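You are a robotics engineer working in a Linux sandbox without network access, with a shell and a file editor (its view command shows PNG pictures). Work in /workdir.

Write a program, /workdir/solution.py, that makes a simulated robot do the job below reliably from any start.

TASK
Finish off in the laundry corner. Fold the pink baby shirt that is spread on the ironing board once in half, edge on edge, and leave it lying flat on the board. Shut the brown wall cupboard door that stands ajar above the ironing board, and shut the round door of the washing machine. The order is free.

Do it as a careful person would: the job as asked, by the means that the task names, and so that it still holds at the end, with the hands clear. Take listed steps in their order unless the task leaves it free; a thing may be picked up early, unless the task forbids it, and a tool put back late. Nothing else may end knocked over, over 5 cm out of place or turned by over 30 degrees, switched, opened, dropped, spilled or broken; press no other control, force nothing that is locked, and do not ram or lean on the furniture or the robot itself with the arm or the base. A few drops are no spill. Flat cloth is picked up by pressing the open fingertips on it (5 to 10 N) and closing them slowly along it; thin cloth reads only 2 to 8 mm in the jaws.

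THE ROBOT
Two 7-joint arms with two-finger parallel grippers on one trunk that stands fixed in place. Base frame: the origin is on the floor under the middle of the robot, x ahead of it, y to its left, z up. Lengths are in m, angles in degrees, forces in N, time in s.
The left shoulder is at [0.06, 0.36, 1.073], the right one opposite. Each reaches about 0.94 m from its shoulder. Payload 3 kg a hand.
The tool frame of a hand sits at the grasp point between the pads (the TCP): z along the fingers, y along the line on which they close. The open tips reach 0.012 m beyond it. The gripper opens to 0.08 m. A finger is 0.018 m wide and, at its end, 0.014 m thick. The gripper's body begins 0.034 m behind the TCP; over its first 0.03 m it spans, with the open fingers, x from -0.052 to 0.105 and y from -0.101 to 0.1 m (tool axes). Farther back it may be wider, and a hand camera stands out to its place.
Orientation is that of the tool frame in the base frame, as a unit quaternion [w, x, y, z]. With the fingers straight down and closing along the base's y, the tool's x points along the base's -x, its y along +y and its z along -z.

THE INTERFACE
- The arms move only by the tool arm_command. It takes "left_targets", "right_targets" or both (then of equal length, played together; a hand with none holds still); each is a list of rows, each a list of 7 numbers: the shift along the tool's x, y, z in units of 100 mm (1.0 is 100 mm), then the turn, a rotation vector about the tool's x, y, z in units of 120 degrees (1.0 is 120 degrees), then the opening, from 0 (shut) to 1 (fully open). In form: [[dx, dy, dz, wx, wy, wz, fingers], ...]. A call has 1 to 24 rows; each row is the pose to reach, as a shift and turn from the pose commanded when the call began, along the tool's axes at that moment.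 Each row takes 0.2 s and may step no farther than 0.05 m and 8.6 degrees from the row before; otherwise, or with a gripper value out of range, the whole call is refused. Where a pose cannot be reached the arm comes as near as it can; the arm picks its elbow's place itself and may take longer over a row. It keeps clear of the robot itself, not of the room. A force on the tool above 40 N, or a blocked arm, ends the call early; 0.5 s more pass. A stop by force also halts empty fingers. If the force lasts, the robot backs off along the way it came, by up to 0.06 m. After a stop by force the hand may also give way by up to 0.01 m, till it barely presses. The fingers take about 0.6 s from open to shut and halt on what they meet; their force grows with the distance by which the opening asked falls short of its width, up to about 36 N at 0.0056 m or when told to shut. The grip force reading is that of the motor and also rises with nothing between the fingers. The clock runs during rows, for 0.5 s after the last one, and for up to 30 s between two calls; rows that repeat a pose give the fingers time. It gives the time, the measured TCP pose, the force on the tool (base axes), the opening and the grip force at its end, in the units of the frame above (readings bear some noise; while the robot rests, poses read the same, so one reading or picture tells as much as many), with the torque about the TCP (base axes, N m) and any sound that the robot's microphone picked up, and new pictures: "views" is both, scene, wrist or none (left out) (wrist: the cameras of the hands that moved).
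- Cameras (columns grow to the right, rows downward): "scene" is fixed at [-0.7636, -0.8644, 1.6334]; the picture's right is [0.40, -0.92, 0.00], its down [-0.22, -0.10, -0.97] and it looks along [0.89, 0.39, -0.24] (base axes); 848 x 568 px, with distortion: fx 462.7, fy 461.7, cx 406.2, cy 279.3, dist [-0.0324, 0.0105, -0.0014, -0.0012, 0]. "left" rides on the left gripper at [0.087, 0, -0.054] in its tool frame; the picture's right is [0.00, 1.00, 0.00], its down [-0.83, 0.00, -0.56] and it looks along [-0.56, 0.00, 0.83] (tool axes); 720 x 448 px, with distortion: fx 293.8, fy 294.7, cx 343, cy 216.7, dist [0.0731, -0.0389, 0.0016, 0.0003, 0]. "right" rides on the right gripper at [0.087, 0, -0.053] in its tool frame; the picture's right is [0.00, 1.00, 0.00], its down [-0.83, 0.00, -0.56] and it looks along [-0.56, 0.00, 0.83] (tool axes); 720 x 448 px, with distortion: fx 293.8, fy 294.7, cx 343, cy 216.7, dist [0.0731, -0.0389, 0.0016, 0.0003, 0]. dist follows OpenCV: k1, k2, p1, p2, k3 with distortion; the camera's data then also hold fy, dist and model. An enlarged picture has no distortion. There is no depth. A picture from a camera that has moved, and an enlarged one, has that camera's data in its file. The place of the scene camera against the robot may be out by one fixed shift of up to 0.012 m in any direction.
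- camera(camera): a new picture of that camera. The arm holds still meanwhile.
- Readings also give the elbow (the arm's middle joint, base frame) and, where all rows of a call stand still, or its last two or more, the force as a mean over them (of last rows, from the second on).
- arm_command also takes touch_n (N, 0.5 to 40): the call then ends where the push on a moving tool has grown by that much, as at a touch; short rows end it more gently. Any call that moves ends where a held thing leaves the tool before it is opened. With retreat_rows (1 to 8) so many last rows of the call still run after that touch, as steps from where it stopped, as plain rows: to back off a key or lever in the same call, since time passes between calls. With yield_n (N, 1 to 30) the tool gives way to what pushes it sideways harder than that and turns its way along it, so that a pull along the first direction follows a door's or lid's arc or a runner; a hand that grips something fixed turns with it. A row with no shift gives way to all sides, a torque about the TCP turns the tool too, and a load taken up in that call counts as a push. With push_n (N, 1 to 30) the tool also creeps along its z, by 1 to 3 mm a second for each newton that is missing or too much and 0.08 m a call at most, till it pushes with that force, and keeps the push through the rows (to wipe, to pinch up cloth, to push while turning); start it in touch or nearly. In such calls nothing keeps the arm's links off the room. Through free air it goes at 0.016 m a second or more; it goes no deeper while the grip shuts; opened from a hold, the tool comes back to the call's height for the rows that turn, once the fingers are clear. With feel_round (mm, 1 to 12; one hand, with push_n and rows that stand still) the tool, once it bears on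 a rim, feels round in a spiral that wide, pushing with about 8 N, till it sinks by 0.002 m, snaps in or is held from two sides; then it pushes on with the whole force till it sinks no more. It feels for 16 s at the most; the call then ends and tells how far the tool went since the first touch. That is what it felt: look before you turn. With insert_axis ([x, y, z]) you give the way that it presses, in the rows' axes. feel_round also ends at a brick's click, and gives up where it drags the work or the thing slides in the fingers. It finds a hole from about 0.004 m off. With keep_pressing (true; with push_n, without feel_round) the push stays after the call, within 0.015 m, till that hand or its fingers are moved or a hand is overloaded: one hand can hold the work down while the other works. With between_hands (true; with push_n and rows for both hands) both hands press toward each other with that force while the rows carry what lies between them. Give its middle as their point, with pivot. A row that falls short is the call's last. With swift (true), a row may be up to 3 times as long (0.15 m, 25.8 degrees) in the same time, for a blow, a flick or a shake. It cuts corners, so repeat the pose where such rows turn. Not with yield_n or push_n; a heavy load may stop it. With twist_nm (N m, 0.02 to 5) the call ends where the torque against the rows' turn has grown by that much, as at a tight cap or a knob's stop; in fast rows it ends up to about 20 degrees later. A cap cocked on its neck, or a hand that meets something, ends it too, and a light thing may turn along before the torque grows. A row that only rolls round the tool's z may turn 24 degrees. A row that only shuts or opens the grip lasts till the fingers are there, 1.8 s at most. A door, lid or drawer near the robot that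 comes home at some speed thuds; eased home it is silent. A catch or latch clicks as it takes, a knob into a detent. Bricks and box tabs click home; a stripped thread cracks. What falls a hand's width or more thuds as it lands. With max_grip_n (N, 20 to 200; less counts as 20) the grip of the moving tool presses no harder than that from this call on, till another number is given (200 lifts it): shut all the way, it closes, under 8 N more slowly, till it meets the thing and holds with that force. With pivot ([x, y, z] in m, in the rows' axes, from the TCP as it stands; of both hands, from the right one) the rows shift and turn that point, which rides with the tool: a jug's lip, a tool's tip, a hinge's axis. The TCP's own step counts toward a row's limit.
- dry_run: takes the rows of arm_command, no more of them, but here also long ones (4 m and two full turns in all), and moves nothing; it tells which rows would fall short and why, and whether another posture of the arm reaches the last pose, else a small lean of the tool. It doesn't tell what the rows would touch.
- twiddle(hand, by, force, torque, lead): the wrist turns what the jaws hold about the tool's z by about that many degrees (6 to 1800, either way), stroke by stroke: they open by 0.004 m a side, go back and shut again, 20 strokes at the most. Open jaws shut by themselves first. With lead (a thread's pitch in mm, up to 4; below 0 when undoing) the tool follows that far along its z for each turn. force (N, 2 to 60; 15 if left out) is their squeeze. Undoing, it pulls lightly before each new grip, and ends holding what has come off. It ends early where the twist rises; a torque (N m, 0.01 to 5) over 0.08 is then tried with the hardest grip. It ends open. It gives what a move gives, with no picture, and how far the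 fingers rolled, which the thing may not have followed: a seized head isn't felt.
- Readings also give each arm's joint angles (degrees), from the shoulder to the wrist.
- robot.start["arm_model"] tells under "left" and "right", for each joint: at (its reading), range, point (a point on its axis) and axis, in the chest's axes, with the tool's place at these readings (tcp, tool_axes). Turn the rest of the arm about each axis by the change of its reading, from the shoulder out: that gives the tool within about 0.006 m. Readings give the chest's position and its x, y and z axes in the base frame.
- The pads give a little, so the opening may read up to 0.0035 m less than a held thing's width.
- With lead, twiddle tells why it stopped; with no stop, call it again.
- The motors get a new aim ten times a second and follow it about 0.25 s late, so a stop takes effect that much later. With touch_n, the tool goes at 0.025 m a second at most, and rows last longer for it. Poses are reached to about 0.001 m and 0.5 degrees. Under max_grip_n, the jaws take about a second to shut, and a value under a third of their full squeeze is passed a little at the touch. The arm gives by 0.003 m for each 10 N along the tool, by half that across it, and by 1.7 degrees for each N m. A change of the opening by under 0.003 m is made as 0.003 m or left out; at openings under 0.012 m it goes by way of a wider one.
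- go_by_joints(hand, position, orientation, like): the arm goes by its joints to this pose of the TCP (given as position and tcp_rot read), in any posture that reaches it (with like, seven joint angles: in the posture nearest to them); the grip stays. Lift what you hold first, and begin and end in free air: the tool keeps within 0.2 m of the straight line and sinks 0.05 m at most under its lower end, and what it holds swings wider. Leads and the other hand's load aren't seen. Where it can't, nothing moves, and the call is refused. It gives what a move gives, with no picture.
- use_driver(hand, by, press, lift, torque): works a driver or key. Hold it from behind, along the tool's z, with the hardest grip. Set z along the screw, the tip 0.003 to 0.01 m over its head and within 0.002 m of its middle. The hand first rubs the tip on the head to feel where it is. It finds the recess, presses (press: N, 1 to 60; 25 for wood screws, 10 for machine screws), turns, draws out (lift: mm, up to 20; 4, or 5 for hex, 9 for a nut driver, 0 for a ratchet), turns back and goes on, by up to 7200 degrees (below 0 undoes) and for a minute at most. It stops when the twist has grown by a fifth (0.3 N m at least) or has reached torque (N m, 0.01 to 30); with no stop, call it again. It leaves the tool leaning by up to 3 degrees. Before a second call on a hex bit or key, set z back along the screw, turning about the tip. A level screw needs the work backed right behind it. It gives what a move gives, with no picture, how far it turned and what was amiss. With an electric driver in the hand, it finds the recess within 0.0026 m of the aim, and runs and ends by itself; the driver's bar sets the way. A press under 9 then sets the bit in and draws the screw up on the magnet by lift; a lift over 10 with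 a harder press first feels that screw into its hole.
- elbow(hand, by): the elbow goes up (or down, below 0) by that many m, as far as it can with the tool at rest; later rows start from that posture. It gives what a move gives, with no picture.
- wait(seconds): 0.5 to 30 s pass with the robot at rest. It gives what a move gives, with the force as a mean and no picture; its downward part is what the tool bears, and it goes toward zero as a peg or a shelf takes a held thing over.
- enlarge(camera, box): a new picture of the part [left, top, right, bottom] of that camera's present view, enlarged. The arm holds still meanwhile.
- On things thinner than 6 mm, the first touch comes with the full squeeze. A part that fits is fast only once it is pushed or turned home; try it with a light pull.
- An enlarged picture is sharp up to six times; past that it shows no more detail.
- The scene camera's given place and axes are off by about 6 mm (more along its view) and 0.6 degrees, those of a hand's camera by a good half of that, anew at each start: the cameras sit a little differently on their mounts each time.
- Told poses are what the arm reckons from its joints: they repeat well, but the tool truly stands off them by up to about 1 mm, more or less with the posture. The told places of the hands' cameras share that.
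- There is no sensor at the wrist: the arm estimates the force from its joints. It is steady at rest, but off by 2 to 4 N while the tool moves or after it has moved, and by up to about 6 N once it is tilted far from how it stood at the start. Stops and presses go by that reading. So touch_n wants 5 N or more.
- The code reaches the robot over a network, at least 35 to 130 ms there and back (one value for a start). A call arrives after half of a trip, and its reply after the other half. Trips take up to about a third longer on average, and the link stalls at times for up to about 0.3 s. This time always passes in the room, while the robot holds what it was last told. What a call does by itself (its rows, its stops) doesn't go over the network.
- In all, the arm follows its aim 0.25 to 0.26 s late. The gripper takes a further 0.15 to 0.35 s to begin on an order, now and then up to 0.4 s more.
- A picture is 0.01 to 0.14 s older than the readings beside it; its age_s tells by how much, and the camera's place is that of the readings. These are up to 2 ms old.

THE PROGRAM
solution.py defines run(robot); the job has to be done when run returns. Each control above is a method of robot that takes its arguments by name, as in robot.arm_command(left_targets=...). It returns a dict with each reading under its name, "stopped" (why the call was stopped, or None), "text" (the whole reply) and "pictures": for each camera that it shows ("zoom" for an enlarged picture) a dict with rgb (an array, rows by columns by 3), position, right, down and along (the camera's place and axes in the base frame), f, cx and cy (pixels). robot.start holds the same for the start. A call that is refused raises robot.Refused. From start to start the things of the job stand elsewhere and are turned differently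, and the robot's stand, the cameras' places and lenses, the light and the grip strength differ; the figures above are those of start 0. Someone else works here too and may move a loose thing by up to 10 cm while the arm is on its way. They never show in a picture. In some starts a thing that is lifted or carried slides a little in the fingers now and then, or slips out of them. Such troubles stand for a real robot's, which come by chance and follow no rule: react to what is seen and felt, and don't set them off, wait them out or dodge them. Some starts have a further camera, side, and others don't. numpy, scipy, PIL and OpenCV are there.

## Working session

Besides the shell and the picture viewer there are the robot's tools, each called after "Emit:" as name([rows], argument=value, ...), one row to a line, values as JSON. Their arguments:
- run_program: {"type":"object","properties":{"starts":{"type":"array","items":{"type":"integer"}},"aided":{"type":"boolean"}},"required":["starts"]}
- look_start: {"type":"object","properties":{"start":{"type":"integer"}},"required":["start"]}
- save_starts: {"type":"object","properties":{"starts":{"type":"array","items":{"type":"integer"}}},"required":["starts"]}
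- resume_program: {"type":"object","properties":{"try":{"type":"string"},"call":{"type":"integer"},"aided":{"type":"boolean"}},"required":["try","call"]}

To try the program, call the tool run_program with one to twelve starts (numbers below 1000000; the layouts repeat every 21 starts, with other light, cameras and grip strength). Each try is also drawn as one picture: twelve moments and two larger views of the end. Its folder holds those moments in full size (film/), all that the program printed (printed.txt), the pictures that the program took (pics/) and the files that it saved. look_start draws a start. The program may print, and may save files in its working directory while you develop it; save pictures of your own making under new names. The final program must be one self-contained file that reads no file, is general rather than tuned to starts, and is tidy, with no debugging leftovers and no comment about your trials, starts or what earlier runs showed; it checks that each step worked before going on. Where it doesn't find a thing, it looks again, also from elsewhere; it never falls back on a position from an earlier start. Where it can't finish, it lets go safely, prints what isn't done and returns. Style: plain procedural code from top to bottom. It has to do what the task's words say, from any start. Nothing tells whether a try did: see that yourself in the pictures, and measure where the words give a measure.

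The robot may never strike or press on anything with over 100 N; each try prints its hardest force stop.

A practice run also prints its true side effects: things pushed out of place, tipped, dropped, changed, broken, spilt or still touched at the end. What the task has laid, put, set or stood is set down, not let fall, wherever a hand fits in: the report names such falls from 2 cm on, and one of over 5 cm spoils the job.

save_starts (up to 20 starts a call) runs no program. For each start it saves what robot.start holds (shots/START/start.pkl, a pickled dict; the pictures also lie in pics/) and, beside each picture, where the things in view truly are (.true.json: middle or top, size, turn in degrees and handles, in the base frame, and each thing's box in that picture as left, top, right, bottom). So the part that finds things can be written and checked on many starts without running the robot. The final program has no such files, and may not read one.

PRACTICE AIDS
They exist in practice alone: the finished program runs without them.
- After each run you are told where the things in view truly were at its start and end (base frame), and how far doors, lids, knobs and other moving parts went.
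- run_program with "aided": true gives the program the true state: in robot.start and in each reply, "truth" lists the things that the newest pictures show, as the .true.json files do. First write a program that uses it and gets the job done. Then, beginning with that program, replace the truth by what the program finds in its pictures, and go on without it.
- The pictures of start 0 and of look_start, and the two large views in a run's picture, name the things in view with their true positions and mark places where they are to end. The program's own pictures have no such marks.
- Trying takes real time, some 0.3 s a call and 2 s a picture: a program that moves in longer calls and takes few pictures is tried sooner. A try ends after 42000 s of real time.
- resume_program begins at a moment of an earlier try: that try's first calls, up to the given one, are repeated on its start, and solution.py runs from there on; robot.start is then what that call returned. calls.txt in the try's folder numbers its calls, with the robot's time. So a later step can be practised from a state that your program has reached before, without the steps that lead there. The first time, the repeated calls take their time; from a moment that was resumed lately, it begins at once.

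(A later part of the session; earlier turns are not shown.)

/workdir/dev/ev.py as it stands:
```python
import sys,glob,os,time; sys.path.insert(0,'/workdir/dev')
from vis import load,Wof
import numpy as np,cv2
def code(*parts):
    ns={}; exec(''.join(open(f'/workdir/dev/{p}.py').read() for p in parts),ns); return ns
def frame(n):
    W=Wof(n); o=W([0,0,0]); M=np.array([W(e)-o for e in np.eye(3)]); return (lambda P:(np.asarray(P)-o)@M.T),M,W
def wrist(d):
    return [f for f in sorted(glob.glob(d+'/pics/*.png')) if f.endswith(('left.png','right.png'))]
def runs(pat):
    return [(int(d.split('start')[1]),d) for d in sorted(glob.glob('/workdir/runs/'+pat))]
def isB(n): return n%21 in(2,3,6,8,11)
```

```bash
cd /workdir; cat dev/p1_base.py dev/p2_shirt.py
```

```text
"""Shuts the wall cupboard and the washing machine, then folds the baby shirt in half."""
import itertools

import cv2
import numpy as np
from scipy.spatial import cKDTree
from scipy.spatial.transform import Rotation

HANDS = ('left', 'right')
UP = np.array([0.0, 0.0, 1.0])
POINTING = np.array([[0.0, 0.0, 1.0], [0.0, 1.0, 0.0], [-1.0, 0.0, 0.0]])  # fingers along x, camera below them
JAWS = 0.08  # widest opening
TIP = 0.012  # the fingertips reach this far beyond the TCP

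NOW = {}  # latest readings
GRIP = {}  # opening asked of each hand, in m
ARM = {}  # joint model of each arm
MOUNT = {}  # each hand camera's place and axes in its tool frame
HOME = {}  # pose in which each hand waits
ROOM = {}  # obstacles by name: (centre, axes, half sizes)


# ---------------------------------------------------------------- geometry

def unit(v):
    return v / np.linalg.norm(v, axis=-1, keepdims=True)


def turned(axis, degrees):
    return Rotation.from_rotvec(unit(np.asarray(axis, float)) * np.radians(degrees)).as_matrix()


def level_axes(ahead):
    """Columns: the level part of `ahead`, its left, up."""
    ahead = unit(np.array([ahead[0], ahead[1], 0.0]))
    return np.column_stack([ahead, np.cross(UP, ahead), UP])


def box(origin, axes, low, high):
    low, high = np.array(low, float), np.array(high, float)
    return origin + axes @ (low + high) / 2, axes, np.abs(high - low) / 2


def blend(a, b, share):
    """The pose that lies `share` of the way from pose a to pose b."""
    twist = Rotation.from_matrix(np.swapaxes(a[1], -1, -2) @ b[1]).as_rotvec()
    return a[0] + share * (b[0] - a[0]), a[1] @ Rotation.from_rotvec(share * twist).as_matrix()


def steps_between(a, b, step, turn):
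    twist = Rotation.from_matrix(np.swapaxes(a[1], -1, -2) @ b[1]).magnitude()
    return int(max(np.max(np.linalg.norm(b[0] - a[0], axis=-1)) / step, np.degrees(np.max(twist)) / turn)) + 1


# ---------------------------------------------------------------- moving

def pose(hand):
    return np.array(NOW[hand + '_position']), Rotation.from_quat(np.roll(NOW[hand + '_tcp_rot'], -1)).as_matrix()


def shifted(place, by):
    return place[0] + by, place[1]


def command(robot, tracks, openings=None, **options):
    """One call: each hand gets one pose a row, and one opening a row if `openings` is given."""
    for hand, track in tracks.items():
        p0, r0 = pose(hand)
        widths = [GRIP[hand]] * len(track) if openings is None else openings
        options[hand + '_targets'] = [
            [*(r0.T @ (p - p0) / 0.1), *Rotation.from_matrix(r0.T @ r).as_rotvec(degrees=True) / 120, width / JAWS]
            for (p, r), width in zip(track, widths)]
        GRIP[hand] = widths[-1]
    reply = robot.arm_command(**options)
    NOW.update(reply)
    return reply


def move(robot, ways, step=0.048, views=None, **options):
    """Takes the hands, in step with each other, through their poses. Only a guarded move may be stopped."""
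    tracks = {hand: [pose(hand)] for hand in ways}
    for leg in zip(*ways.values()):
        begin = [track[-1] for track in tracks.values()]
        count = max(steps_between(a, b, step, 8.3) for a, b in zip(begin, leg))
        for track, a, b in zip(tracks.values(), begin, leg):
            track += [blend(a, b, (i + 1) / count) for i in range(count)]
    if views:  # the arm has to be at rest for a picture to match its pose
        tracks = {hand: track + track[-1:] * 3 for hand, track in tracks.items()}
    rows = len(next(iter(tracks.values())))
    heard = ''
    for first in range(1, rows, 24):
        last = {'views': views} if views and first + 24 >= rows else {}
        reply = command(robot, {hand: track[first:first + 24] for hand, track in tracks.items()}, **options, **last)
        heard += reply['text']
        if reply['stopped'] and 'touch_n' in options:
            break
        if reply['stopped']:
            raise RuntimeError('a move was stopped: ' + reply['stopped'])
    return dict(reply, text=heard)


# ---------------------------------------------------------------- planning

# The arm as a chain of balls: column, shoulder, upper arm, elbow, forearm, wrist; then the hand (tool frame).
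HAND_BALLS = np.array([(0, 0, -0.25, 0.052), (0, 0, -0.19, 0.052), (0, 0, -0.13, 0.05), (0, -0.068, -0.068, 0.036),
                       (0, 0, -0.068, 0.036), (0, 0.068, -0.068, 0.036), (-0.03, 0, -0.056, 0.022),
                       (0.085, 0, -0.058, 0.024)])
RADII = np.r_[[0.085] * 3, [0.065] * 3, [0.07] * 3, [0.065] * 2, [0.065] * 4, [0.055] * 3, HAND_BALLS[:, 3]]


def kinematics(hand, angles):
    """Tool pose, joint points and joint axes for each row of joint angles."""
    arm = ARM[hand]
    turn, shift = np.tile(np.eye(3), (len(angles), 1, 1)), np.zeros((len(angles), 3))
    points, axes = [], []
    for point, axis, angle in zip(arm['point'], arm['axis'], np.radians(angles - arm['at']).T):
        points.append(turn @ point + shift)
        axes.append(turn @ axis)
        turn = turn @ Rotation.from_rotvec(angle[:, None] * axis).as_matrix()
        shift = points[-1] - turn @ point
    return turn @ arm['tcp'] + shift, turn @ arm['tool_axes'], np.stack(points, 1), np.stack(axes, 1)


def follow(hand, place, angles):
    """Joint angles near the given ones that reach the poses, and by how much they miss them."""
    for _ in range(4):
        p, r, points, axes = kinematics(hand, angles)
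        miss = np.hstack([place[0] - p, 0.3 * Rotation.from_matrix(place[1] @ r.transpose(0, 2, 1)).as_rotvec()])
        jacobian = np.concatenate([np.cross(axes, p[:, None] - points), 0.3 * axes], 2)
        damped = jacobian.transpose(0, 2, 1) @ jacobian + 4e-4 * np.eye(6)
        change = np.degrees(jacobian @ np.linalg.solve(damped, miss[..., None]))[..., 0]
        change /= np.maximum(1, np.abs(change).max(1, keepdims=True) / 20)
        angles = np.clip(angles + change, *ARM[hand]['range'].T)
    return angles, np.linalg.norm(miss, axis=1)


def balls(hand, angles):
    p, r, points, axes = kinematics(hand, angles)
    shoulder, elbow, wrist = points[:, 1], points[:, 3], points[:, 4]
    forearm = axes[:, 4] * np.sign(np.sum(axes[:, 4] * (wrist - elbow), 1))[:, None]
    chain = [shoulder - UP * d for d in (0.3, 0.2, 0.1)] + [shoulder + d * axes[:, 1] for d in (-0.07, 0, 0.07)]
    chain += [shoulder + k * (points[:, 2] - shoulder) for k in (0.3, 0.6, 0.9)]
    chain += [elbow + d * axes[:, 3] for d in (-0.06, 0.06)] + [wrist - d * forearm for d in (0.3, 0.22, 0.14, 0.07)]
    chain += [wrist + d * axes[:, 5] for d in (-0.06, 0, 0.06)] + [p + r @ ball[:3] for ball in HAND_BALLS]
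    return np.stack(chain, 1)


def least_gap(a, a_radii, b, b_radii):
    return (np.linalg.norm(a[:, :, None] - b[:, None], axis=-1) - a_radii[:, None] - b_radii).min((1, 2))


def clearance(hand, angles, chain, obstacles):
    """Room that an arm has to the obstacles, to its own column and to the ends of its joints."""
    gap = np.ones(chain.shape[:2])
    for centre, axes, half in obstacles:
        out = np.abs((chain - centre) @ axes) - half
        gap = np.minimum(gap, np.linalg.norm(np.maximum(out, 0), axis=-1) + np.minimum(out.max(-1), 0) - RADII)
    gap[:, -len(HAND_BALLS):] += 0.03  # the hand's place is known exactly and it works close to things
    low, high = ARM[hand]['range'].T
    slack = np.minimum(np.minimum(angles - low, high - angles).min(1), angles[:, 3] - 32)
    own = least_gap(chain[:, 15:], RADII[15:], chain[:, :8], RADII[:8])
    return np.minimum.reduce([gap[:, 6:].min(1), own, 0.004 * slack])


def rehearse(plans, ignore=None):
    """Least clearance, in m, along each plan: {hand: poses}. All name the same hands and are equally long."""
    obstacles = [shape for name, shape in ROOM.items() if name != ignore]
    angles = {hand: np.tile(NOW[hand + '_joint angles'], (len(plans), 1)) for hand in HANDS}
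    chains = {hand: balls(hand, angles[hand]) for hand in HANDS}
    begin = {hand: kinematics(hand, angles[hand])[:2] for hand in plans[0]}
    least = np.ones(len(plans))
    for leg in range(len(next(iter(plans[0].values())))):
        end = {hand: [np.array([plan[hand][leg][i] for plan in plans]) for i in (0, 1)] for hand in begin}
        count = max(steps_between(begin[hand], end[hand], 0.06, 14) for hand in begin)
        for i in range(count):
            for hand in begin:
                angles[hand], miss = follow(hand, blend(begin[hand], end[hand], (i + 1) / count), angles[hand])
                chains[hand] = balls(hand, angles[hand])
                least = np.minimum.reduce([least, clearance(hand, angles[hand], chains[hand], obstacles),
                                           np.where(miss < 0.002, 1, -miss)])
            least = np.minimum(least, least_gap(chains['left'], RADII, chains['right'], RADII))
        begin = end
    return least


def halfway(hand, place):
    """A pose between the hand's waiting pose and `place` that keeps its distance from the shoulder."""
    shoulder = ARM[hand]['point'][1]
    p, r = blend(HOME[hand], place, 0.5)
    out = [(point - shoulder) * (1, 1, 0) for point in (HOME[hand][0], place[0], p)]
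    reach = (np.linalg.norm(out[0]) + np.linalg.norm(out[1])) / 2
    return p - out[2] + reach * unit(unit(out[0]) + unit(out[1])), r


def outing(hand, places):
    """The way from the waiting pose through `places` and back."""
    return [halfway(hand, places[0]), *places, halfway(hand, places[-1]), HOME[hand]]


def go_home(robot, hand, way):
    """Follows a way that ends at the waiting pose, and raises the elbow again where it has sunk."""
    move(robot, {hand: way})
    sunk = ARM[hand]['elbow height'] - NOW[hand + '_elbow'][2]
    if sunk > 0.01:
        NOW.update(robot.elbow(hand=hand, by=sunk))


def set_up(start):
    NOW.update(start)
    chest = np.array(start['chest position'])
    for hand in HANDS:
        arm = {key: np.array(start['arm_model'][hand][key], float)
               for key in ('point', 'axis', 'at', 'range', 'tcp', 'tool_axes')}
        ARM[hand] = dict(arm, point=arm['point'] + chest, tcp=arm['tcp'] + chest, axis=unit(arm['axis']),
                         tool_axes=Rotation.from_matrix(arm['tool_axes'].T).as_matrix())
        picture = start['pictures'][hand]
        p, r = pose(hand)
        axes = r.T @ np.column_stack([picture['right'], picture['down'], picture['along']])
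        MOUNT[hand] = r.T @ (picture['position'] - p), Rotation.from_matrix(axes).as_matrix()
        GRIP[hand] = JAWS
        HOME[hand] = p - 0.17 * UP, r  # brings the wrists down to the elbows' height
    ROOM['own plate'] = box(chest, np.eye(3), (-0.2, -0.5, -0.41), (0.15, 0.5, -0.33))
    ROOM['own mast'] = box(chest, np.eye(3), (-0.22, -0.06, -0.35), (-0.08, 0.06, 0.55))
    # Until it is found, the furniture may be anywhere below the hands or above the elbows.
    ROOM['board'] = box(chest, np.eye(3), (0.2, -2, -1), (2, 2, -0.1))
    ROOM['cupboard'] = box(chest, np.eye(3), (0.2, -2, 0.43), (2, 2, 1.5))


# ---------------------------------------------------------------- looking

def aim(hand, eye, target, roll):
    """Tool pose that puts the camera at `eye` with `target` in the part of the picture that the fingers leave free."""
    along = unit(target - eye)
    right = turned(along, roll) @ unit(np.cross(UP, along))
    along = turned(right, -3) @ along
    offset, axes = MOUNT[hand]
    r = np.column_stack([right, np.cross(along, right), along]) @ axes.T
    return eye - r @ offset, r


def look(robot, eye, target):
    """Two pictures of `target`, taken side by side from as near to `eye` as a hand gets. Empty where none does."""
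    offsets = np.array(list(itertools.product((-0.2, -0.1, 0, 0.1, 0.2), (-0.2, -0.1, 0, 0.1, 0.2), (-0.08, 0, 0.08))))
    options = list(itertools.product(eye + offsets, (0, -25, 25)))
    best = None
    for hand, other in (HANDS, HANDS[::-1]):
        in_the_way = balls(other, np.array([NOW[other + '_joint angles']]))
        places = [aim(hand, near, target, roll) for near, roll in options]
        plans = [{hand: outing(hand, [shifted(place, side * place[1][:, 1]) for side in (-0.035, 0.035)])}
                 for place in places]
        sights = np.array([np.linspace(near, target, 10) for near, _ in options])
        room = np.minimum(rehearse(plans), least_gap(sights, np.linspace(0, 0.1, 10), in_the_way, RADII))
        cost = [np.linalg.norm(near - eye) + 0.002 * abs(roll) for near, roll in options] - 3 * np.minimum(room, 0.06)
        cost[room < 0.025] = np.inf
        if np.isfinite(cost.min()) and (best is None or cost.min() < best[0]):
            best = cost.min(), hand, plans[cost.argmin()][hand]
    if best is None:
        return []
    _, hand, way = best
    GRIP[hand] = JAWS
    pictures = [move(robot, {hand: part}, views='wrist')['pictures'][hand] for part in (way[:2], way[2:3])]
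    go_home(robot, hand, way[3:])
    return pictures


def pixels(picture, points):
    """Columns and rows at which the points show; far outside the picture for those out of view."""
    away = points - picture['position']
    depth = np.maximum(away @ picture['along'], 1e-3)
    x, y = away @ picture['right'] / depth, away @ picture['down'] / depth
    k1, k2, p1, p2, k3 = picture['dist']
    r2 = x * x + y * y
    radial = 1 + r2 * (k1 + r2 * (k2 + r2 * k3))
    column = picture['cx'] + picture['f'] * (x * radial + 2 * p1 * x * y + p2 * (r2 + 2 * x * x))
    row = picture['cy'] + picture['fy'] * (y * radial + p1 * (r2 + 2 * y * y) + 2 * p2 * x * y)
    return [np.where(r2 < 2.2, value, -99).astype(np.float32) for value in (column, row)]


def sample(picture, image, points, outside=0):
    """Values of `image`, which is laid out like the picture, at a two-dimensional array of points."""
    return cv2.remap(image, *pixels(picture, points), cv2.INTER_LINEAR, borderValue=outside)


# ---------------------------------------------------------------- finding the shirt

def chroma(rgb):
    """Logarithms of red over green and of blue over green, with the cameras' flattening of bright tones undone."""
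    rgb = rgb.astype(np.float32)
    logs = np.log((rgb + 6) / (280 - rgb))
    return logs[..., 0] - logs[..., 1], logs[..., 2] - logs[..., 1]


def largest_patch(mask):
    mask = cv2.morphologyEx(mask.astype(np.uint8), cv2.MORPH_OPEN, np.ones((3, 3)))
    count, labels, stats, _ = cv2.connectedComponentsWithStats(mask)
    return labels == 1 + np.argmax(stats[1:, cv2.CC_STAT_AREA]) if count > 1 else mask > 0


def pinkness(picture):
    """High on pale pink, about 0 on grey, whatever the colour cast."""
    red, blue = chroma(cv2.GaussianBlur(picture['rgb'].astype(np.float32), (0, 0), 1.2))
    pink, warm = red + blue - np.percentile(red + blue, 35), red - blue - np.median(red - blue)
    return np.where((pink < 1.5) & (warm > -0.4) & (warm < 0.9), pink, 0).astype(np.float32)


def pink_patch(picture):
    """1 on the largest pink patch, else 0. Its edge is set halfway to the colour of what it lies on."""
    pink = pinkness(picture)
    patch = largest_patch(pink > 0.33)
    around = cv2.dilate(patch.astype(np.uint8), np.ones((21, 21))) > patch
    if around.any():
        patch = largest_patch(pink > (np.median(pink[patch]) + np.median(pink[around])) / 2)
    return patch.astype(np.float32)


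def find_cloth(pictures):
    """Points, 2 mm apart, of the pink cloth that two pictures show. It lies at the height at which they agree."""
    patches = [pink_patch(picture) for picture in pictures]
    if len(patches) < 2 or min(patch.sum() for patch in patches) < 3000:
        return None
    first = pictures[0]
    row, column = np.mean(np.nonzero(patches[0]), axis=1)
    ray = first['along'] + ((column - first['cx']) * first['right'] + (row - first['cy']) * first['down']) / first['f']

    def from_above(height, cell):
        span = np.arange(-0.42, 0.42, cell)
        grid = np.dstack([*np.meshgrid(span, span), np.zeros((len(span), len(span)))])
        grid += first['position'] + ray * (height - first['position'][2]) / ray[2]
        return grid, np.array([sample(picture, patch, grid, np.nan) for picture, patch in zip(pictures, patches)])

    def agreement(height):
        maps = from_above(height, 0.005)[1]
        return np.nansum(maps.min(0)) / (np.nansum(maps.max(0)) + 1)

    height = max(np.arange(0.6, 1.05, 0.02), key=agreement)
    height = max(height + np.arange(-0.02, 0.02, 0.002), key=agreement)
    if agreement(height) < 0.85:
        return None
    grid, maps = from_above(height, 0.002)
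    return grid[np.nansum(maps - 0.5, axis=0) > 0]


def shirt_shape(cloth):
    """The shirt's frame (origin in the middle of the hem, x toward the neck) and its points in that frame."""
    middle, some = cloth.mean(0), cloth[::41]
    tree = cKDTree(cloth)

    def asymmetry(line):
        across = turned(UP, line[0])[:, 1]
        mirrored = some - 2 * np.outer((some - middle) @ across - line[1], across)
        return np.minimum(tree.query(mirrored, distance_upper_bound=0.02)[0], 0.02).mean()

    angle, offset = min(itertools.product(range(0, 180, 4), (-0.02, 0, 0.02)), key=asymmetry)
    for by_angle, by_offset in ((2, 0.008), (0.7, 0.003), (0.25, 0.001)):
        near = itertools.product(angle + by_angle * np.arange(-2, 3), offset + by_offset * np.arange(-2, 3))
        angle, offset = min(near, key=asymmetry)
    axes = turned(UP, angle)
    origin = middle + offset * axes[:, 1]
    x, y, _ = ((cloth - origin) @ axes).T
    if np.average(x, weights=y * y) < 0:  # the sleeves are at the neck's end
        axes, x = turned(UP, angle + 180), -x
    origin = origin + (np.percentile(x, 1) - 0.002) * axes[:, 0]
    return {'origin': origin, 'axes': axes, 'points': (cloth - origin) @ axes, 'asymmetry': asymmetry((angle, offset))}
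```

```bash
cd /workdir; cat dev/p3_cup.py dev/p4_wash.py dev/p5_doors.py
```

```text
# ---------------------------------------------------------------- finding the cupboard door

def depth_points(first, second):
    """Places and colours of what two pictures taken side by side both show."""
    base = np.linalg.norm(second['position'] - first['position'])
    right = (second['position'] - first['position']) / base
    down = unit(np.cross(first['along'], right))
    column, row = np.meshgrid(np.arange(-436, 340), np.arange(-220, 220))
    rays = np.cross(right, down) + (column[..., None] * right + row[..., None] * down) / first['f']
    images = [sample(picture, picture['rgb'], picture['position'] + rays) for picture in (first, second)]
    matcher = cv2.StereoSGBM_create(0, 96, 7, P1=1200, P2=4700, disp12MaxDiff=1, uniquenessRatio=15,
                                    speckleWindowSize=200, speckleRange=1)
    disparity = matcher.compute(*images) / 16
    found = disparity > 10
    return first['position'] + rays[found] * (first['f'] * base / disparity[found])[:, None], images[0][found]


def longest_line(points):
    """A point and the direction of the level line along which upright faces stretch farthest, seen from above."""
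    cubes = np.unique(np.floor(points / (0.01, 0.01, 0.02)), axis=0)
    cells, heights = np.unique(cubes[:, :2], axis=0, return_counts=True)
    cells, weights = (cells + 0.5) * 0.01, np.minimum(heights, 6)
    best = 0, None, None
    for angle in np.radians(np.arange(180)):
        normal = np.array([np.cos(angle), np.sin(angle)])
        offsets = cells @ normal
        votes = np.convolve(np.bincount(((offsets - offsets.min()) / 0.005).astype(int), weights), np.ones(3))
        if votes.max() > best[0]:
            best = votes.max(), normal, offsets.min() + 0.005 * (votes.argmax() - 0.5)
    _, normal, offset = best
    for _ in range(3):
        on = np.abs(points[:, :2] @ normal - offset) < 0.012
        middle = points[on].mean(0)
        normal = np.linalg.eigh(np.cov(points[on, :2].T))[1][:, 0]
        offset = middle[:2] @ normal
    return middle, np.array([*normal, 0.0]), points[on]


def find_cupboard(pictures, above):
    """The front of the brown cupboards higher than `above`, and the door that stands out of it (angle 0 if none)."""
    if not pictures:
        return None
    points, colours = depth_points(*pictures)
    red, blue = chroma(colours)
    eye = pictures[0]['position']
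    points = points[(red > 0.4) & (red - blue > 0.6) & (colours[:, 0] > 40) & (points[:, 2] > above)
                    & (np.linalg.norm(points - eye, axis=1) < 1.1)]
    if len(points) < 5000:
        return None
    middle, normal, front = longest_line(points)
    axes = level_axes(normal * np.sign((middle - eye) @ normal))
    middle[2] = np.percentile(front[:, 2], 1)
    cupboard = {'origin': middle, 'axes': axes, 'angle': 0}
    proud = points[(points - middle) @ axes[:, 0] < -0.025]
    if len(proud) < 3000:
        return cupboard
    spot, normal, door = longest_line(proud)
    along = np.cross(UP, normal)
    along *= -np.sign(along @ axes[:, 0])
    side = np.sign(along @ axes[:, 1])
    angle = np.degrees(np.arccos(side * along @ axes[:, 1]))
    if angle < 4:
        return None
    hinge = spot - along * ((spot - middle) @ axes[:, 0]) / (along @ axes[:, 0])
    hinge[2] = np.percentile(door[:, 2], 1)
    width = np.percentile((door - hinge) @ along, 99)
    return dict(cupboard, origin=hinge, side=side, angle=angle, width=width) if 0.25 < width < 0.7 else None


# ---------------------------------------------------------------- finding the washing machine

def ring_score(pictures, band, filled):
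    """A measure for upright circles: how much of each is darker inside than outside; if `filled`, far inside too."""
    lights = [cv2.GaussianBlur(np.log(picture['rgb'].mean(2, dtype=np.float32) + 10), (0, 0), 0.6 + 60 * band)
              for picture in pictures]
    for picture, light in zip(pictures, lights):
        light[int(picture['cy'] + 0.26 * picture['fy']):] = np.nan  # the fingers show there
    around = np.linspace(0, 2 * np.pi, 32, endpoint=False)[:, None]

    def score(centres, headings, radii):
        inward = np.column_stack([np.cos(headings), np.sin(headings), 0 * headings])
        spokes = np.cos(around) * np.cross(UP, inward)[:, None] + np.sin(around) * UP
        circles = [centres[:, None] + spokes * r[:, None, None] for r in (radii + band, radii - band, radii / 2)]
        total = 0
        for picture, light in zip(pictures, lights):
            outer, *inner = [sample(picture, light, circle, np.nan) for circle in circles[:2 + filled]]
            darker = np.nan_to_num(np.tanh((outer - np.max(inner, axis=0)) / 0.3)).mean(1)
            frontal = np.sum(inward * unit(centres - picture['position']), 1)
            total += (np.maximum(darker, 0) * np.clip((frontal - 0.1) / 0.15, 0, 1)) ** 2
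        return np.sqrt(total / 2) * (radii > 0.13) * (radii < 0.21)
    return score


def fit_ring(pictures, circles, limits, bands, filled, count):
    """The best parameters for `circles`, and their score. `limits` has each one's least, most and step per metre."""
    random = np.random.default_rng(0)
    low, high, scale = np.transpose(limits)
    best = random.uniform(low, high, (count, len(low)))
    score = ring_score(pictures, bands[0], filled)
    best = best[np.argsort(-np.concatenate([score(*circles(part)) for part in np.split(best, count // 5000)]))]
    unlike = np.unique(np.round(best / (3 * bands[0] * scale)), axis=0, return_index=True)[1]
    best = best[np.sort(unlike)[:300]]
    for band in bands:
        score = ring_score(pictures, band, filled)
        for spread in (0.8, 0.6, 0.4, 0.3):
            scatter = random.normal(size=(len(best), 20 + 1000 // len(best), len(low))) * spread * band * scale
            scatter[:, 0] = 0
            tries = np.clip(best[:, None] + scatter, low, high)
            scores = score(*circles(tries.reshape(-1, len(low)))).reshape(len(best), -1)
            order = np.argsort(-scores.max(1))[:len(best) * 2 // 3 + 1]
            best = tries[order, scores.argmax(1)[order]]
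    return best[0], scores.max()


def find_drum(pictures, hint=None):
    """The machine's dark round opening, anywhere in the first picture or near a hint from the same picture."""
    if not pictures:
        return None
    view = pictures[0]

    def circles(values):
        across, down, far, slant, size = values.T
        rays = unit(view['along'] + np.outer(across, view['right']) + np.outer(down, view['down']))
        return view['position'] + far[:, None] * rays, np.arctan2(rays[:, 1], rays[:, 0]) + slant, size * far

    limits = np.array([(-1, 1, 1.2), (-0.7, 0.25, 1.2), (0.55, 1.3, 8), (-1.3, 1.3, 6), (0.12, 0.3, 0.6)])
    if hint:
        limits[:, :2] = hint['values'][:, None] + np.outer((0.02, 0.02, 0.25, 0.12, 0.015), (-1, 1))
        values, score = fit_ring(pictures, circles, limits, (0.01, 0.005, 0.003), True, 10000)
    else:
        values, score = fit_ring(pictures, circles, limits, (0.03, 0.018, 0.01), True, 400000)
    centre, heading, radius = (value[0] for value in circles(values[None]))
    return {'centre': centre, 'heading': heading, 'radius': radius, 'values': values} if score > 0.62 else None


def find_hatch(pictures, drum):
    """The round door, by its dark gasket. It is hinged at either side of the drum and a little before it."""
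    if not pictures:
        return None
    axes = turned(UP, np.degrees(drum['heading']))
    reach = drum['radius'] + 0.07

    def circles(values):
        swing, out, aside, rise, radius = values.T
        arm = np.sign(swing) * reach
        offsets = np.column_stack([-out - arm * np.sin(swing), aside + arm * (np.cos(swing) - 1), rise])
        return drum['centre'] + offsets @ axes.T, drum['heading'] + swing, radius

    limits = [(-2.2, 2.2, 3), (0.025, 0.07, 1), (-0.02, 0.02, 1), (-0.015, 0.01, 1),
              (drum['radius'] - 0.01, drum['radius'] + 0.015, 0.6)]
    (swing, out, _, _, radius), score = fit_ring(pictures, circles, limits, (0.009, 0.005, 0.003), False, 60000)
    side = -1 if swing < 0 else 1
    return {'origin': drum['centre'] - axes @ (out, side * reach, 0), 'axes': axes, 'side': side,
            'angle': np.degrees(abs(swing)), 'reach': reach, 'radius': radius} if score > 0.62 else None


# ---------------------------------------------------------------- shutting the doors

def swung(door, angle):
    """Axes of a door that is open by `angle`: x into it, y to its left, z up."""
    return door['axes'] @ turned(UP, door['side'] * angle)


def push_shut(robot, door, spot, tools, follow, asides):
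    """Pushes a door home with the shut fingertips at `spot` of its frame. Tells whether its catch clicked.

    `tools` are orientations to choose from; they turn by the share `follow` of the door's angle.
    `asides` are places to come from, seen from the start of the push.
    """
    def touching(tool, angle, off=0.0):
        r = swung(door, follow * angle) @ tool
        return door['origin'] + swung(door, angle) @ (spot - (off, 0, 0)) - TIP * r[:, 2], r

    options = []
    for hand in HANDS:
        ways = []
        for tool, aside in itertools.product(tools, asides):
            before = touching(tool, door['angle'], 0.05)
            far = shifted(before, door['axes'] @ aside)
            arc = [touching(tool, angle) for angle in np.linspace(door['angle'], 0, 4)]
            ways.append(outing(hand, [far, before, *arc, touching(tool, 0, 0.06), far]))
        room = np.minimum(rehearse([{hand: way[:3]} for way in ways]), rehearse([{hand: way} for way in ways], 'door'))
        options.append((room.max(), hand, ways[room.argmax()], tools[room.argmax() // len(asides)]))
    room, hand, way, tool = max(options, key=lambda option: option[0])
    DBG('push', hand, room, door['angle'], door['origin'])
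    if room < 0.01:
        raise RuntimeError('no arm gets at the door')

    GRIP[hand] = 0
    move(robot, {hand: way[:3]})
    arc = [touching(tool, angle) for angle in np.arange(door['angle'], 0, -4)]
    arc += [touching(tool, 0), touching(tool, 0, -0.03)]
    inward = door['axes'][:, 0]
    early = [place for place in arc if (arc[-2][0] - place[0]) @ inward > 0.035]
    clicked = bool(early) and 'click' in move(robot, {hand: early}, 0.005, touch_n=10)['text']
    for force in (7, 15, 24, 34):  # slowly, and no harder than the catch needs
        rest = [place for place in arc if (place[0] - pose(hand)[0]) @ inward > 0.002]
        DBG('pushing', force, clicked, (arc[-2][0] - pose(hand)[0]) @ inward, NOW[hand + '_ft_force'])
        if clicked or not rest:
            break
        clicked = 'click' in move(robot, {hand: rest}, 0.0015, touch_n=force)['text']
    move(robot, {hand: way[-4:-3]}, 0.02)
    go_home(robot, hand, way[-3:])
    return clicked


def shut_cupboard(robot, shirt):
    """The cupboard hangs above the shirt. It is looked at from in front of the board, anew after each push."""
    origin, axes = shirt['origin'], shirt['axes']
    tools = [turned((0, 1, 0), -pitch) @ POINTING @ turned(UP, roll) for pitch in (0, 15) for roll in (0, -20, 20, -45, 45)]
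    pushed = False
    for aside in (0, 0, 0.3, -0.3, 0):
        pictures = look(robot, origin + axes @ (-0.37, aside, 0.44), origin + axes @ (0.08, 0, 0.8))
        door = find_cupboard(pictures, origin[2] + 0.35)
        DBG('cupboard', door)
        if door is None:
            continue
        ROOM['cupboard'] = box(door['origin'], door['axes'], (-0.04, -1.5, 0), (0.5, 1.5, 1))
        if door['angle'] == 0:
            if pushed:
                ROOM.pop('door')
                return True
            continue
        free_edge = door['side'] * door['width']
        ROOM['door'] = box(door['origin'], swung(door, door['angle']), (-0.04, 0, 0), (0.02, free_edge, 1))
        asides = [(-0.05, y, -0.1) for y in (-0.1, 0, 0.1)] + [(0, y, -0.2) for y in (-0.15, 0.15)]
        push_shut(robot, door, np.array([0, 0.68 * free_edge, 0.04]), tools, 1, asides)  # on the bottom rail
        pushed = True
    return False


def search_drum(robot, first_looks):
    """Looks for the machine in the first pictures, then out from beside each shoulder and ahead."""
    for pictures in first_looks:
        drum = find_drum(pictures)
        if drum:
            return drum, pictures
    for eye, target in (((0, 0.8), (0.45, 0.9)), ((0, -0.8), (0.45, -0.9)), ((0.35, 0), (0.9, 0)),
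                        ((0.3, 0.6), (0.2, 1.2)), ((0.3, -0.6), (0.2, -1.2))):
        pictures = look(robot, np.array([*eye, 1.15]), np.array([*target, 0.45]))
        drum = find_drum(pictures)
        if drum:
            return drum, pictures
    raise RuntimeError('the washing machine is not in sight')


def note_washer(drum):
    axes = turned(UP, np.degrees(drum['heading']))
    ROOM['washer'] = box(drum['centre'], axes, (-0.04, -0.3, -1), (0.6, 0.3, 0.55))
    ROOM['door'] = box(drum['centre'], axes, (-0.55, -0.5, -1), (0, 0.5, 0.25))  # wherever it may stand


def look_at_drum(robot, drum, slant):
    ahead = turned(UP, np.degrees(drum['heading']) + slant)[:, 0]
    return look(robot, drum['centre'] - 0.55 * ahead + 0.45 * UP, drum['centre'] - 0.1 * ahead)


def shut_washer(robot, first_looks):
    """From one side the drum shows, from the other the door's face. The door is pushed high on its rim."""
    hint, pictures = search_drum(robot, first_looks)
    note_washer(hint)
    pictures = pictures + look_at_drum(robot, hint, 22) + look_at_drum(robot, hint, -22)
    drum = find_drum(pictures, hint)
    DBG('drum', hint['centre'], drum)
    if drum is None:
        return False
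    tools = [turned((1, 0, 0), lean) @ turned((0, 1, 0), pitch) @ POINTING for pitch in (35, 45) for lean in (0, -25, 25)]
    clicked = False
    for slant in (0, -30, 30, 0):
        note_washer(drum)
        door = find_hatch(pictures, drum)
        DBG('hatch', door)
        if door and door['angle'] < 6 and clicked:
            ROOM['door'] = box(door['origin'], door['axes'], (-0.05, 0, -0.23), (0.05, 2 * door['side'] * door['reach'], 0.23))
            return True
        if door:
            ROOM['door'] = box(door['origin'], swung(door, door['angle']), (-0.02, 0, -0.23),
                               (0.06, 2 * door['side'] * door['reach'], 0.23))
            rim = (door['radius'] + 0.021) * np.sqrt(0.5)
            spot = np.array([-0.006, door['side'] * (door['reach'] + rim), rim])
            clicked = push_shut(robot, door, spot, tools, 0.3, [(0, 0, 0.25), (-0.05, 0, 0.15), (-0.05, 0, 0.3)])
        pictures = look_at_drum(robot, drum, slant)
    return False
```

```bash
cd /workdir; cat dev/p6_fold.py dev/dbg.py dev/build.sh
```

```text
# ---------------------------------------------------------------- folding the shirt

GAP = 0.034  # opening with which the fingertips are set on the cloth
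DEPTH = 0.022  # the inner fingertip stands this far inside the edge
HOVER = 0.065  # height from which a hand checks its place


def note_board(shirt):
    origin, axes = shirt['origin'], shirt['axes']
    ROOM['board'] = box(origin, axes, (-0.06, -0.75, -1), (1, 0.75, 0))
    ROOM['wall'] = box(origin, axes, (shirt['points'][:, 0].max() + 0.1, -2, -1), (2, 2, 2))


def view_cloth(robot, shirt, aside=0.0):
    """The cloth's points, seen from above the hem."""
    origin, axes = shirt['origin'], shirt['axes']
    return find_cloth(look(robot, origin + axes @ (-0.04, aside, 0.34), origin + axes @ (0.15, aside / 2, 0)))


def edge_spots(shirt, side):
    """The middle of the cuff and the hem's corner on one side, as places of the edge in the shirt's frame."""
    x, y = shirt['points'][:, 0], side * shirt['points'][:, 1]
    cuff = x[y > np.percentile(y, 99)].mean() + 0.005
    return {name: np.array([at, side * np.percentile(y[np.abs(x - at) < 0.006], 99.5), 0])
            for name, at in (('cuff', cuff), ('hem', 0.017))}


def leaning(shirt, forward, sideways=0.0):
    """Fingers down and closing across the shirt, leaning toward its neck and to its left by these angles."""
    return shirt['axes'] @ turned((1, 0, 0), sideways) @ turned((0, 1, 0), 90 - forward) @ POINTING


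def pinch_pose(shirt, spot, forward):
    """Pose of a hand whose shut tips stand on the cloth just inside `spot`; it leans forward by that angle."""
    r = leaning(shirt, forward)
    lowest = r @ (0.009 if forward > 3 else 0, 0, TIP)
    return shirt['origin'] + shirt['axes'] @ (spot - (0, np.sign(spot[1]) * DEPTH, 0)) - lowest, r


def fold_stages(shirt, fold, cuff, hem):
    """Poses of the cuff's and the hem's hand, which hold the cloth at the points `cuff` and `hem`, stage by stage.

    Each goes up to a peak over the middle line and down again, so the cloth hangs straight and the lower half
    isn't pulled. Where the arms need room for that, they first slide the shirt toward the side that they hold.
    """
    outward = fold['side'] * shirt['axes'][:, 1]
    long, short = ((point - shirt['origin']) @ outward for point in (cuff, hem))

    def place(point, reach, at, forward, sideways):
        p = point + (at + fold['slide'] - reach) * outward + (0.004 + reach - abs(at)) * UP
        if at == -reach:  # the tuck between the fingers takes up some cloth
            p = p - 0.008 * outward + 0.005 * UP
        return p, leaning(shirt, forward, fold['side'] * sideways)

    lean = fold['lean']
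    hem_down = place(hem, short, -short, 25, -10)
    cuff_over, cuff_down = place(cuff, long, -short, lean, 28), place(cuff, long, -long, lean, 28)
    hem_clear = shirt['origin'] + shirt['axes'] @ (-0.13, fold['side'] * 0.27, 0.15), leaning(shirt, 25)
    return {'slid': (place(cuff, long, long, lean, 0), place(hem, short, short, 25, 0)),
            'sleeve up': (place(cuff, long, short, lean, 15), place(hem, short, short, 25, 0)),
            'peak': (place(cuff, long, 0, lean - 5, 20), place(hem, short, 0, 22, -10)),
            'hem down': (cuff_over, hem_down),
            'hem free': (cuff_over, shifted(hem_down, 0.05 * UP)),
            'hem clear': (cuff_over, hem_clear),
            'cuff down': (cuff_down, hem_clear),
            'cuff free': (shifted(cuff_down, 0.05 * UP), hem_clear)}


def plan_fold(shirt):
    """Chooses the side to fold over, the hand for the cuff, its lean, and how far the shirt is slid first."""
    folds, plans = [], []
    for side, hands, lean, slide in itertools.product((1, -1), (HANDS, HANDS[::-1]), (0, 10), (0, 0.07, 0.1, 0.14)):
        fold = {'side': side, 'hands': hands, 'lean': lean, 'slide': slide}
        spots = edge_spots(shirt, side)
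        cuff, hem = pinch_pose(shirt, spots['cuff'], lean), pinch_pose(shirt, spots['hem'], 25)
        stages = fold_stages(shirt, fold, cuff[0], hem[0])
        waiting = stages['hem clear'][1]
        holding = cuff if slide else stages['sleeve up'][0]  # with no sliding, the sleeve is up before the hem is taken
        pairs = [(shifted(cuff, HOVER * UP), waiting), (cuff, waiting), (holding, waiting),
                 (holding, shifted(hem, HOVER * UP)), (holding, hem), stages['slid'] if slide else (holding, hem),
                 *list(stages.values())[1:], [HOME[hand] for hand in hands]]
        folds.append(dict(fold, spots=spots, first=pairs[0]))
        plans.append(dict(zip(hands, zip(*pairs))))
    room = rehearse(plans)
    best = np.argmax([min(gap, 0.04) - 0.05 * fold['slide'] for gap, fold in zip(room, folds)])
    DBG('folds', [(f['side'], f['hands'][0], f['lean'], f['slide'], round(float(g), 3)) for f, g in zip(folds, room) if g > -0.02], best)
    if room[best] < -0.01:
        raise RuntimeError('the arms find no way to fold the shirt')
    return folds[best]


def spot_seen(picture, shirt, spot):
    """`spot` of the shirt's outline as a close picture shows it, or None if the outline isn't there any more."""
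    span = np.arange(-0.06, 0.061, 0.002)
    grid = spot + np.dstack([*np.meshgrid(span, span, indexing='ij'), np.zeros((len(span), len(span)))])
    expected = (cKDTree(shirt['points']).query(grid)[0] < 0.0015).astype(np.float32)
    seen = sample(picture, pinkness(picture), shirt['origin'] + grid[10:-10, 10:-10] @ shirt['axes'].T)
    _, likeness, _, (column, row) = cv2.minMaxLoc(cv2.matchTemplate(expected, seen, cv2.TM_CCOEFF_NORMED))
    shift = 0.002 * np.array([10 - row, 10 - column, 0])
    DBG('spot', spot, shift, likeness)
    return spot + shift if likeness > 0.7 and np.abs(shift).max() < 0.015 else None


def holds(hand):
    return NOW[hand + '_gripper_width'] > 0.001


def pinch(robot, hand, shirt, spot, forward):
    """Sets the open tips astride the edge, presses, and sweeps the outer one shut while the inner one stays."""
    outward = np.sign(spot[1]) * shirt['axes'][:, 1]
    for deeper in (0, 0.004, 0.008):
        GRIP[hand] = GAP
        above = shifted(pinch_pose(shirt, spot, forward), GAP / 2 * outward + HOVER * UP)
        spot = spot_seen(move(robot, {hand: [above]}, views='wrist')['pictures'][hand], shirt, spot)
        if spot is None:
            raise RuntimeError('the shirt is no longer where it was seen')
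        down = shifted(pinch_pose(shirt, spot, forward), (GAP / 2 - deeper) * outward)
        move(robot, {hand: [shifted(down, 0.02 * UP)]})
        if not move(robot, {hand: [shifted(down, -0.02 * UP)]}, 0.004, touch_n=5)['stopped']:
            raise RuntimeError('the fingertips did not meet the board')
        shares = np.r_[0, np.linspace(0, 1, 9), 1]
        command(robot, {hand: [shifted(pose(hand), -share * GAP / 2 * outward) for share in shares]},
                (1 - shares) * GAP, push_n=7)
        DBG('pinch', hand, pose(hand)[0], NOW[hand + '_gripper_width'], NOW[hand + '_grasp_force'])
        if holds(hand):
            return pose(hand)[0]
        let_go(robot, hand)
    raise RuntimeError('the fingers get no hold of the cloth')


def let_go(robot, hand):
    """Opens a little and rises straight up, so that the cloth stays where it is."""
    track = [shifted(pose(hand), height * UP) for height in (0, 0, 0, 0, 0.01, 0.025, 0.05)]
    command(robot, {hand: track}, [0.012] + [0.024] * 6)


def is_folded(cloth, shirt):
    """Whether the cloth now has the outline of half the shirt."""
    points = (cloth - shirt['origin']) @ shirt['axes']
    length, width = (np.ptp(np.percentile(p[:, :2], (0.5, 99.5), axis=0), axis=0) for p in (points, shirt['points']))
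    DBG('result', len(points) / len(shirt['points']), length, width)
    return 0.44 < len(points) / len(shirt['points']) < 0.6 and np.abs(length - width * (1, 0.5)).max() < 0.03


def fold_shirt(robot, shirt):
    """Lays one side of the shirt on the other, one hand at the cuff and one at the hem's corner."""
    for aside in (0, 0.1, -0.1):
        cloth = view_cloth(robot, shirt, aside)
        seen = None if cloth is None else shirt_shape(cloth)
        DBG('shirt', seen and (seen['origin'], seen['asymmetry'], len(cloth)))
        if seen and seen['asymmetry'] < 0.002:
            break
    else:
        raise RuntimeError('no spread shirt is in sight')
    shirt.update(seen)
    note_board(shirt)
    fold = plan_fold(shirt)
    cuff_hand, hem_hand = fold['hands']

    def carry(*names):
        for name in names:
            move(robot, {hand: [place] for hand, place in zip(fold['hands'], stages[name])}, 0.02)
            DBG(name, [NOW[hand + '_gripper_width'] for hand in fold['hands']])

    GRIP[cuff_hand] = GRIP[hem_hand] = GAP
    move(robot, {hand: [place] for hand, place in zip(fold['hands'], fold['first'])})
    cuff = pinch(robot, cuff_hand, shirt, fold['spots']['cuff'], fold['lean'])
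    if not fold['slide']:
        stages = fold_stages(shirt, fold, cuff, pinch_pose(shirt, fold['spots']['hem'], 25)[0])
        move(robot, {cuff_hand: [stages['sleeve up'][0]]}, 0.02)
    hem = pinch(robot, hem_hand, shirt, fold['spots']['hem'], 25)
    stages = fold_stages(shirt, fold, cuff, hem)
    if fold['slide']:
        move(robot, {hand: [shifted(pose(hand), 0.006 * UP)] for hand in HANDS})
        carry('slid', 'sleeve up')
    carry('peak', 'hem down')
    let_go(robot, hem_hand)
    move(robot, {hem_hand: [stages['hem clear'][1]]})
    carry('cuff down')
    let_go(robot, cuff_hand)
    move(robot, {hand: [HOME[hand]] for hand in HANDS})
    for aside in (0, -0.1 * fold['side']):
        cloth = view_cloth(robot, shirt, aside)
        if cloth is not None and is_folded(cloth, shirt):
            return True
    return False


# ---------------------------------------------------------------- the job

def survey(robot):
    """Lowers the hands to where they wait. Each camera's pictures from before and after make a pair."""
    pictures = move(robot, {hand: [HOME[hand]] for hand in HANDS}, views='wrist')['pictures']
    for hand in HANDS:
        ARM[hand]['elbow height'] = NOW[hand + '_elbow'][2]
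    return [[pictures[hand], robot.start['pictures'][hand]] for hand in HANDS]


def search_shirt(robot, first_looks):
    """The shirt, from the first pictures or else from looks ahead and to both sides."""
    later_looks = (look(robot, np.array([0.35, 0.7 * y, 1.2]), np.array([0.6, y, 0.85])) for y in (0, 0.5, -0.5))
    for pictures in itertools.chain(first_looks, later_looks):
        cloth = find_cloth(pictures)
        shirt = None if cloth is None else shirt_shape(cloth)
        if shirt and shirt['asymmetry'] < 0.003 and np.ptp(shirt['points'][:, 1]) > 1.3 * np.ptp(shirt['points'][:, 0]):
            return shirt
    return None


def withdraw(robot):
    """Lets go, draws the hands back from their work and takes them to where they wait, if the way is free."""
    for hand in HANDS:
        if np.linalg.norm(pose(hand)[0] - HOME[hand][0]) > 0.02:
            GRIP[hand] = max(GRIP[hand], 0.024)
            move(robot, {hand: [pose(hand)] * 3 + [shifted(pose(hand), -0.06 * pose(hand)[1][:, 2])]}, touch_n=20)
    for hand in HANDS + HANDS[:1]:
        if np.linalg.norm(pose(hand)[0] - HOME[hand][0]) > 0.02:
            vias = [shifted(pose(hand), np.array(by)) for by in itertools.product((0, -0.15), (0, -0.15, 0.15), (0, -0.15, 0.15, 0.3))]
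            plans = [{hand: [via, halfway(hand, via), HOME[hand]]} for via in vias]
            room = rehearse(plans)
            if room.max() > 0:
                go_home(robot, hand, plans[room.argmax()][hand])


def attempt(robot, step, known, left_undone):
    """Runs a step of the job, again where something got in its way, and says so if it stays undone."""
    for _ in range(3):
        try:
            if step(robot, known):
                return
            break
        except (RuntimeError, robot.Refused) as trouble:
            print('Trouble:', trouble)
        try:
            withdraw(robot)
        except (RuntimeError, robot.Refused) as trouble:
            print('Trouble on the way back:', trouble)
            break
    print('Not done:', left_undone)


def run(robot):
    set_up(robot.start)
    try:
        first_looks = survey(robot)
        shirt = search_shirt(robot, first_looks)
    except (RuntimeError, robot.Refused) as trouble:
        print('Nothing is done:', trouble)
        return
    if shirt:
        note_board(shirt)
        ROOM['cupboard'] = box(shirt['origin'], shirt['axes'], (-0.12, -0.7, 0.62), (1, 0.7, 2))  # with room for its door
        attempt(robot, shut_cupboard, shirt, 'shutting the cupboard door')
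    attempt(robot, shut_washer, first_looks, 'shutting the washing machine')
    if shirt:
        attempt(robot, fold_shirt, shirt, 'folding the shirt')
    else:
        print('Not done: the shirt and the cupboard above it, as the shirt was not found')


LOG = []
def DBG(*a):
    with np.printoptions(precision=3, suppress=True):
        def f(x):
            if isinstance(x, dict): return '{' + ' '.join(f'{k}={f(v)}' for k, v in x.items() if k not in ('axes', 'values')) + '}'
            if isinstance(x, tuple): return '(' + ' '.join(f(v) for v in x) + ')'
            return f'{x:.4g}' if isinstance(x, float) else str(x)
        LOG.append(f"[{NOW['time']:.0f}] " + ' '.join(f(x) for x in a))
    open('log.txt', 'w').write('\n'.join(LOG) + '\n')
cd /workdir/dev; cat p1_base.py p2_shirt.py p3_cup.py p4_wash.py p5_doors.py p6_fold.py > /tmp/all.py
if [ "$1" = final ]; then grep -v '^ *DBG(' /tmp/all.py > ../solution.py; else cat /tmp/all.py dbg.py > ../solution.py; fi
```

```bash
cd /workdir; cat dev/t3.py; cat dev/fake.py; mkdir -p /tmp/w; ls /tmp/w | head
```

```text
# planner test with true geometry in place of perception
import sys,time; sys.path.insert(0,'/workdir/dev')
from fake import *
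from ev import frame,load,wrist
for n in map(int,sys.argv[1:]):
    ns={}; exec(open('/workdir/solution.py').read(),ns); f=Fake(n,ns); B,M,W=frame(n); Q=M.T; st={'c':0,'h':0,'f':0}
    d='/workdir/runs/006_start21'; B21=frame(21)[0]; cl=ns['find_cloth']([load(x) for x in wrist(d)[4:6]]); cl=np.array([W(p) for p in B21(cl)])
    ns['find_cloth']=lambda p: cl if p else None
    def cup(p,a):
        st['c']+=1; print('   eye',p and np.round(B(p[0]['position']),2)); return dict(origin=W([.646,.471,1.512]),axes=Q,angle=25. if st['c']==1 else 0,side=-1,width=.39)
    def drum(p,hint=None):
        if not hint and n%21 in(2,3,6,8,11) and abs(p[0]['position'][1])<.5: return None
        print('   eyes',[np.round(B(x['position']),2).tolist() for x in p[::2]]); return dict(centre=W([.427,1.038,.443]),heading=np.arctan2(Q[1,0],Q[0,0]),radius=.169)
    def hatch(p,dr):
        st['h']+=1; return dict(origin=W([.381,1.277,.443]),axes=Q,angle=30. if st['h']==1 else 0,side=-1,reach=.239,radius=.172)
    ns.update(find_cupboard=cup,find_drum=drum,find_hatch=hatch,spot_seen=lambda p,s,spot:spot,is_folded=lambda *a:True)
    f.r['text']='click'; t=time.time(); ns['run'](f)
    print('==',n,'sim',round(f.t,1),'cpu',round(time.time()-t,1),'arm gap',round(f.worst,3),f.where)
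    for l in ns['LOG']:
        if 'push ' in l or 'folds' in l: print('   ',l[:900])
# kinematic stand-in for the robot: checks row limits and reach, no contacts
import pickle,numpy as np,time
from scipy.spatial.transform import Rotation as Rot
class Fake:
    class Refused(Exception): pass
    def __init__(s,n,ns):
        s.start=pickle.load(open(f'/workdir/shots/{n}/start.pkl','rb')); s.ns=ns; s.r=dict(s.start); s.t=0; s.worst=1; s.where=None
    def arm_command(s,**k):
        ns=s.ns; r=dict(s.r); r['stopped']=None; rows={h:k[h+'_targets'] for h in('left','right') if h+'_targets' in k}
        n=len(next(iter(rows.values()))); assert 1<=n<=24; s.t+=.2*n+.5
        q={h:np.array([r[h+'_joint angles']],float) for h in('left','right')}; base={}
        for h in rows:
            w,x,y,z=r[h+'_tcp_rot']; base[h]=(np.array(r[h+'_position']),Rot.from_quat([x,y,z,w]).as_matrix()); last=np.zeros(6)
            for row in rows[h]:
                row=np.array(row); assert np.linalg.norm(row[:3]-last[:3])<=.5001 and (Rot.from_rotvec(row[3:6]*2.094).inv()*Rot.from_rotvec(last[3:]*2.094)).magnitude()<=np.radians(8.6) and 0<=row[6]<=1; last=row[:6]
        r['pictures']={}
        for i in range(n):
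            for h in rows:
                row=np.array(rows[h][i]); p0,R0=base[h]; p=p0+R0@row[:3]*.1; R=R0@Rot.from_rotvec(row[3:6]*np.radians(120)).as_matrix()
                if 'touch_n' in k and .85<p[2]<.894: p[2]=.894; r['stopped']='touch'
                for _ in range(2): q[h],e=ns['follow'](h,(p[None],R[None]),q[h])
                if e[0]>.002: print('SHORT',h,round(s.t,1),i,e)
                x,y,z,w=Rot.from_matrix(R).as_quat(); r[h+'_position']=p.tolist(); r[h+'_tcp_rot']=[w,x,y,z]; r[h+'_joint angles']=np.round(q[h][0],1).tolist(); r[h+'_gripper_width']=max(.003,row[6]*.08)
                off,ax=ns['MOUNT'][h]; A=R@ax; r['pictures'][h]=dict(s.start['pictures'][h],position=p+R@off,right=A[:,0],down=A[:,1],along=A[:,2])
            A,B=ns['balls']('left',q['left'])[0],ns['balls']('right',q['right'])[0]; Rr=ns['RADII']
            D=np.linalg.norm(A[:,None]-B,axis=-1)-Rr[:,None]-Rr
            if D.min()<s.worst: s.worst=D.min(); s.where=(round(s.t,1),i,n,np.unravel_index(D.argmin(),D.shape))
        for h in rows: r[h+'_elbow']=np.round(ns['kinematics'](h,q[h])[2][0,3],3).tolist()
        r['time']=s.t; s.r=r; return r
    def elbow(s,hand,by):
        print('elbow',hand,round(by,3),s.r[hand+'_joint angles']); r=dict(s.r); ns=s.ns; q=np.array([s.start[hand+'_joint angles']],float)
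        for _ in range(5): q,e=ns['follow'](hand,(ns['HOME'][hand][0][None],ns['HOME'][hand][1][None]),q)
        r[hand+'_joint angles']=np.round(q[0],1).tolist(); r[hand+'_elbow']=ns['kinematics'](hand,q)[2][0,3].tolist(); s.r=r; s.t+=2; return r
log.txt
```

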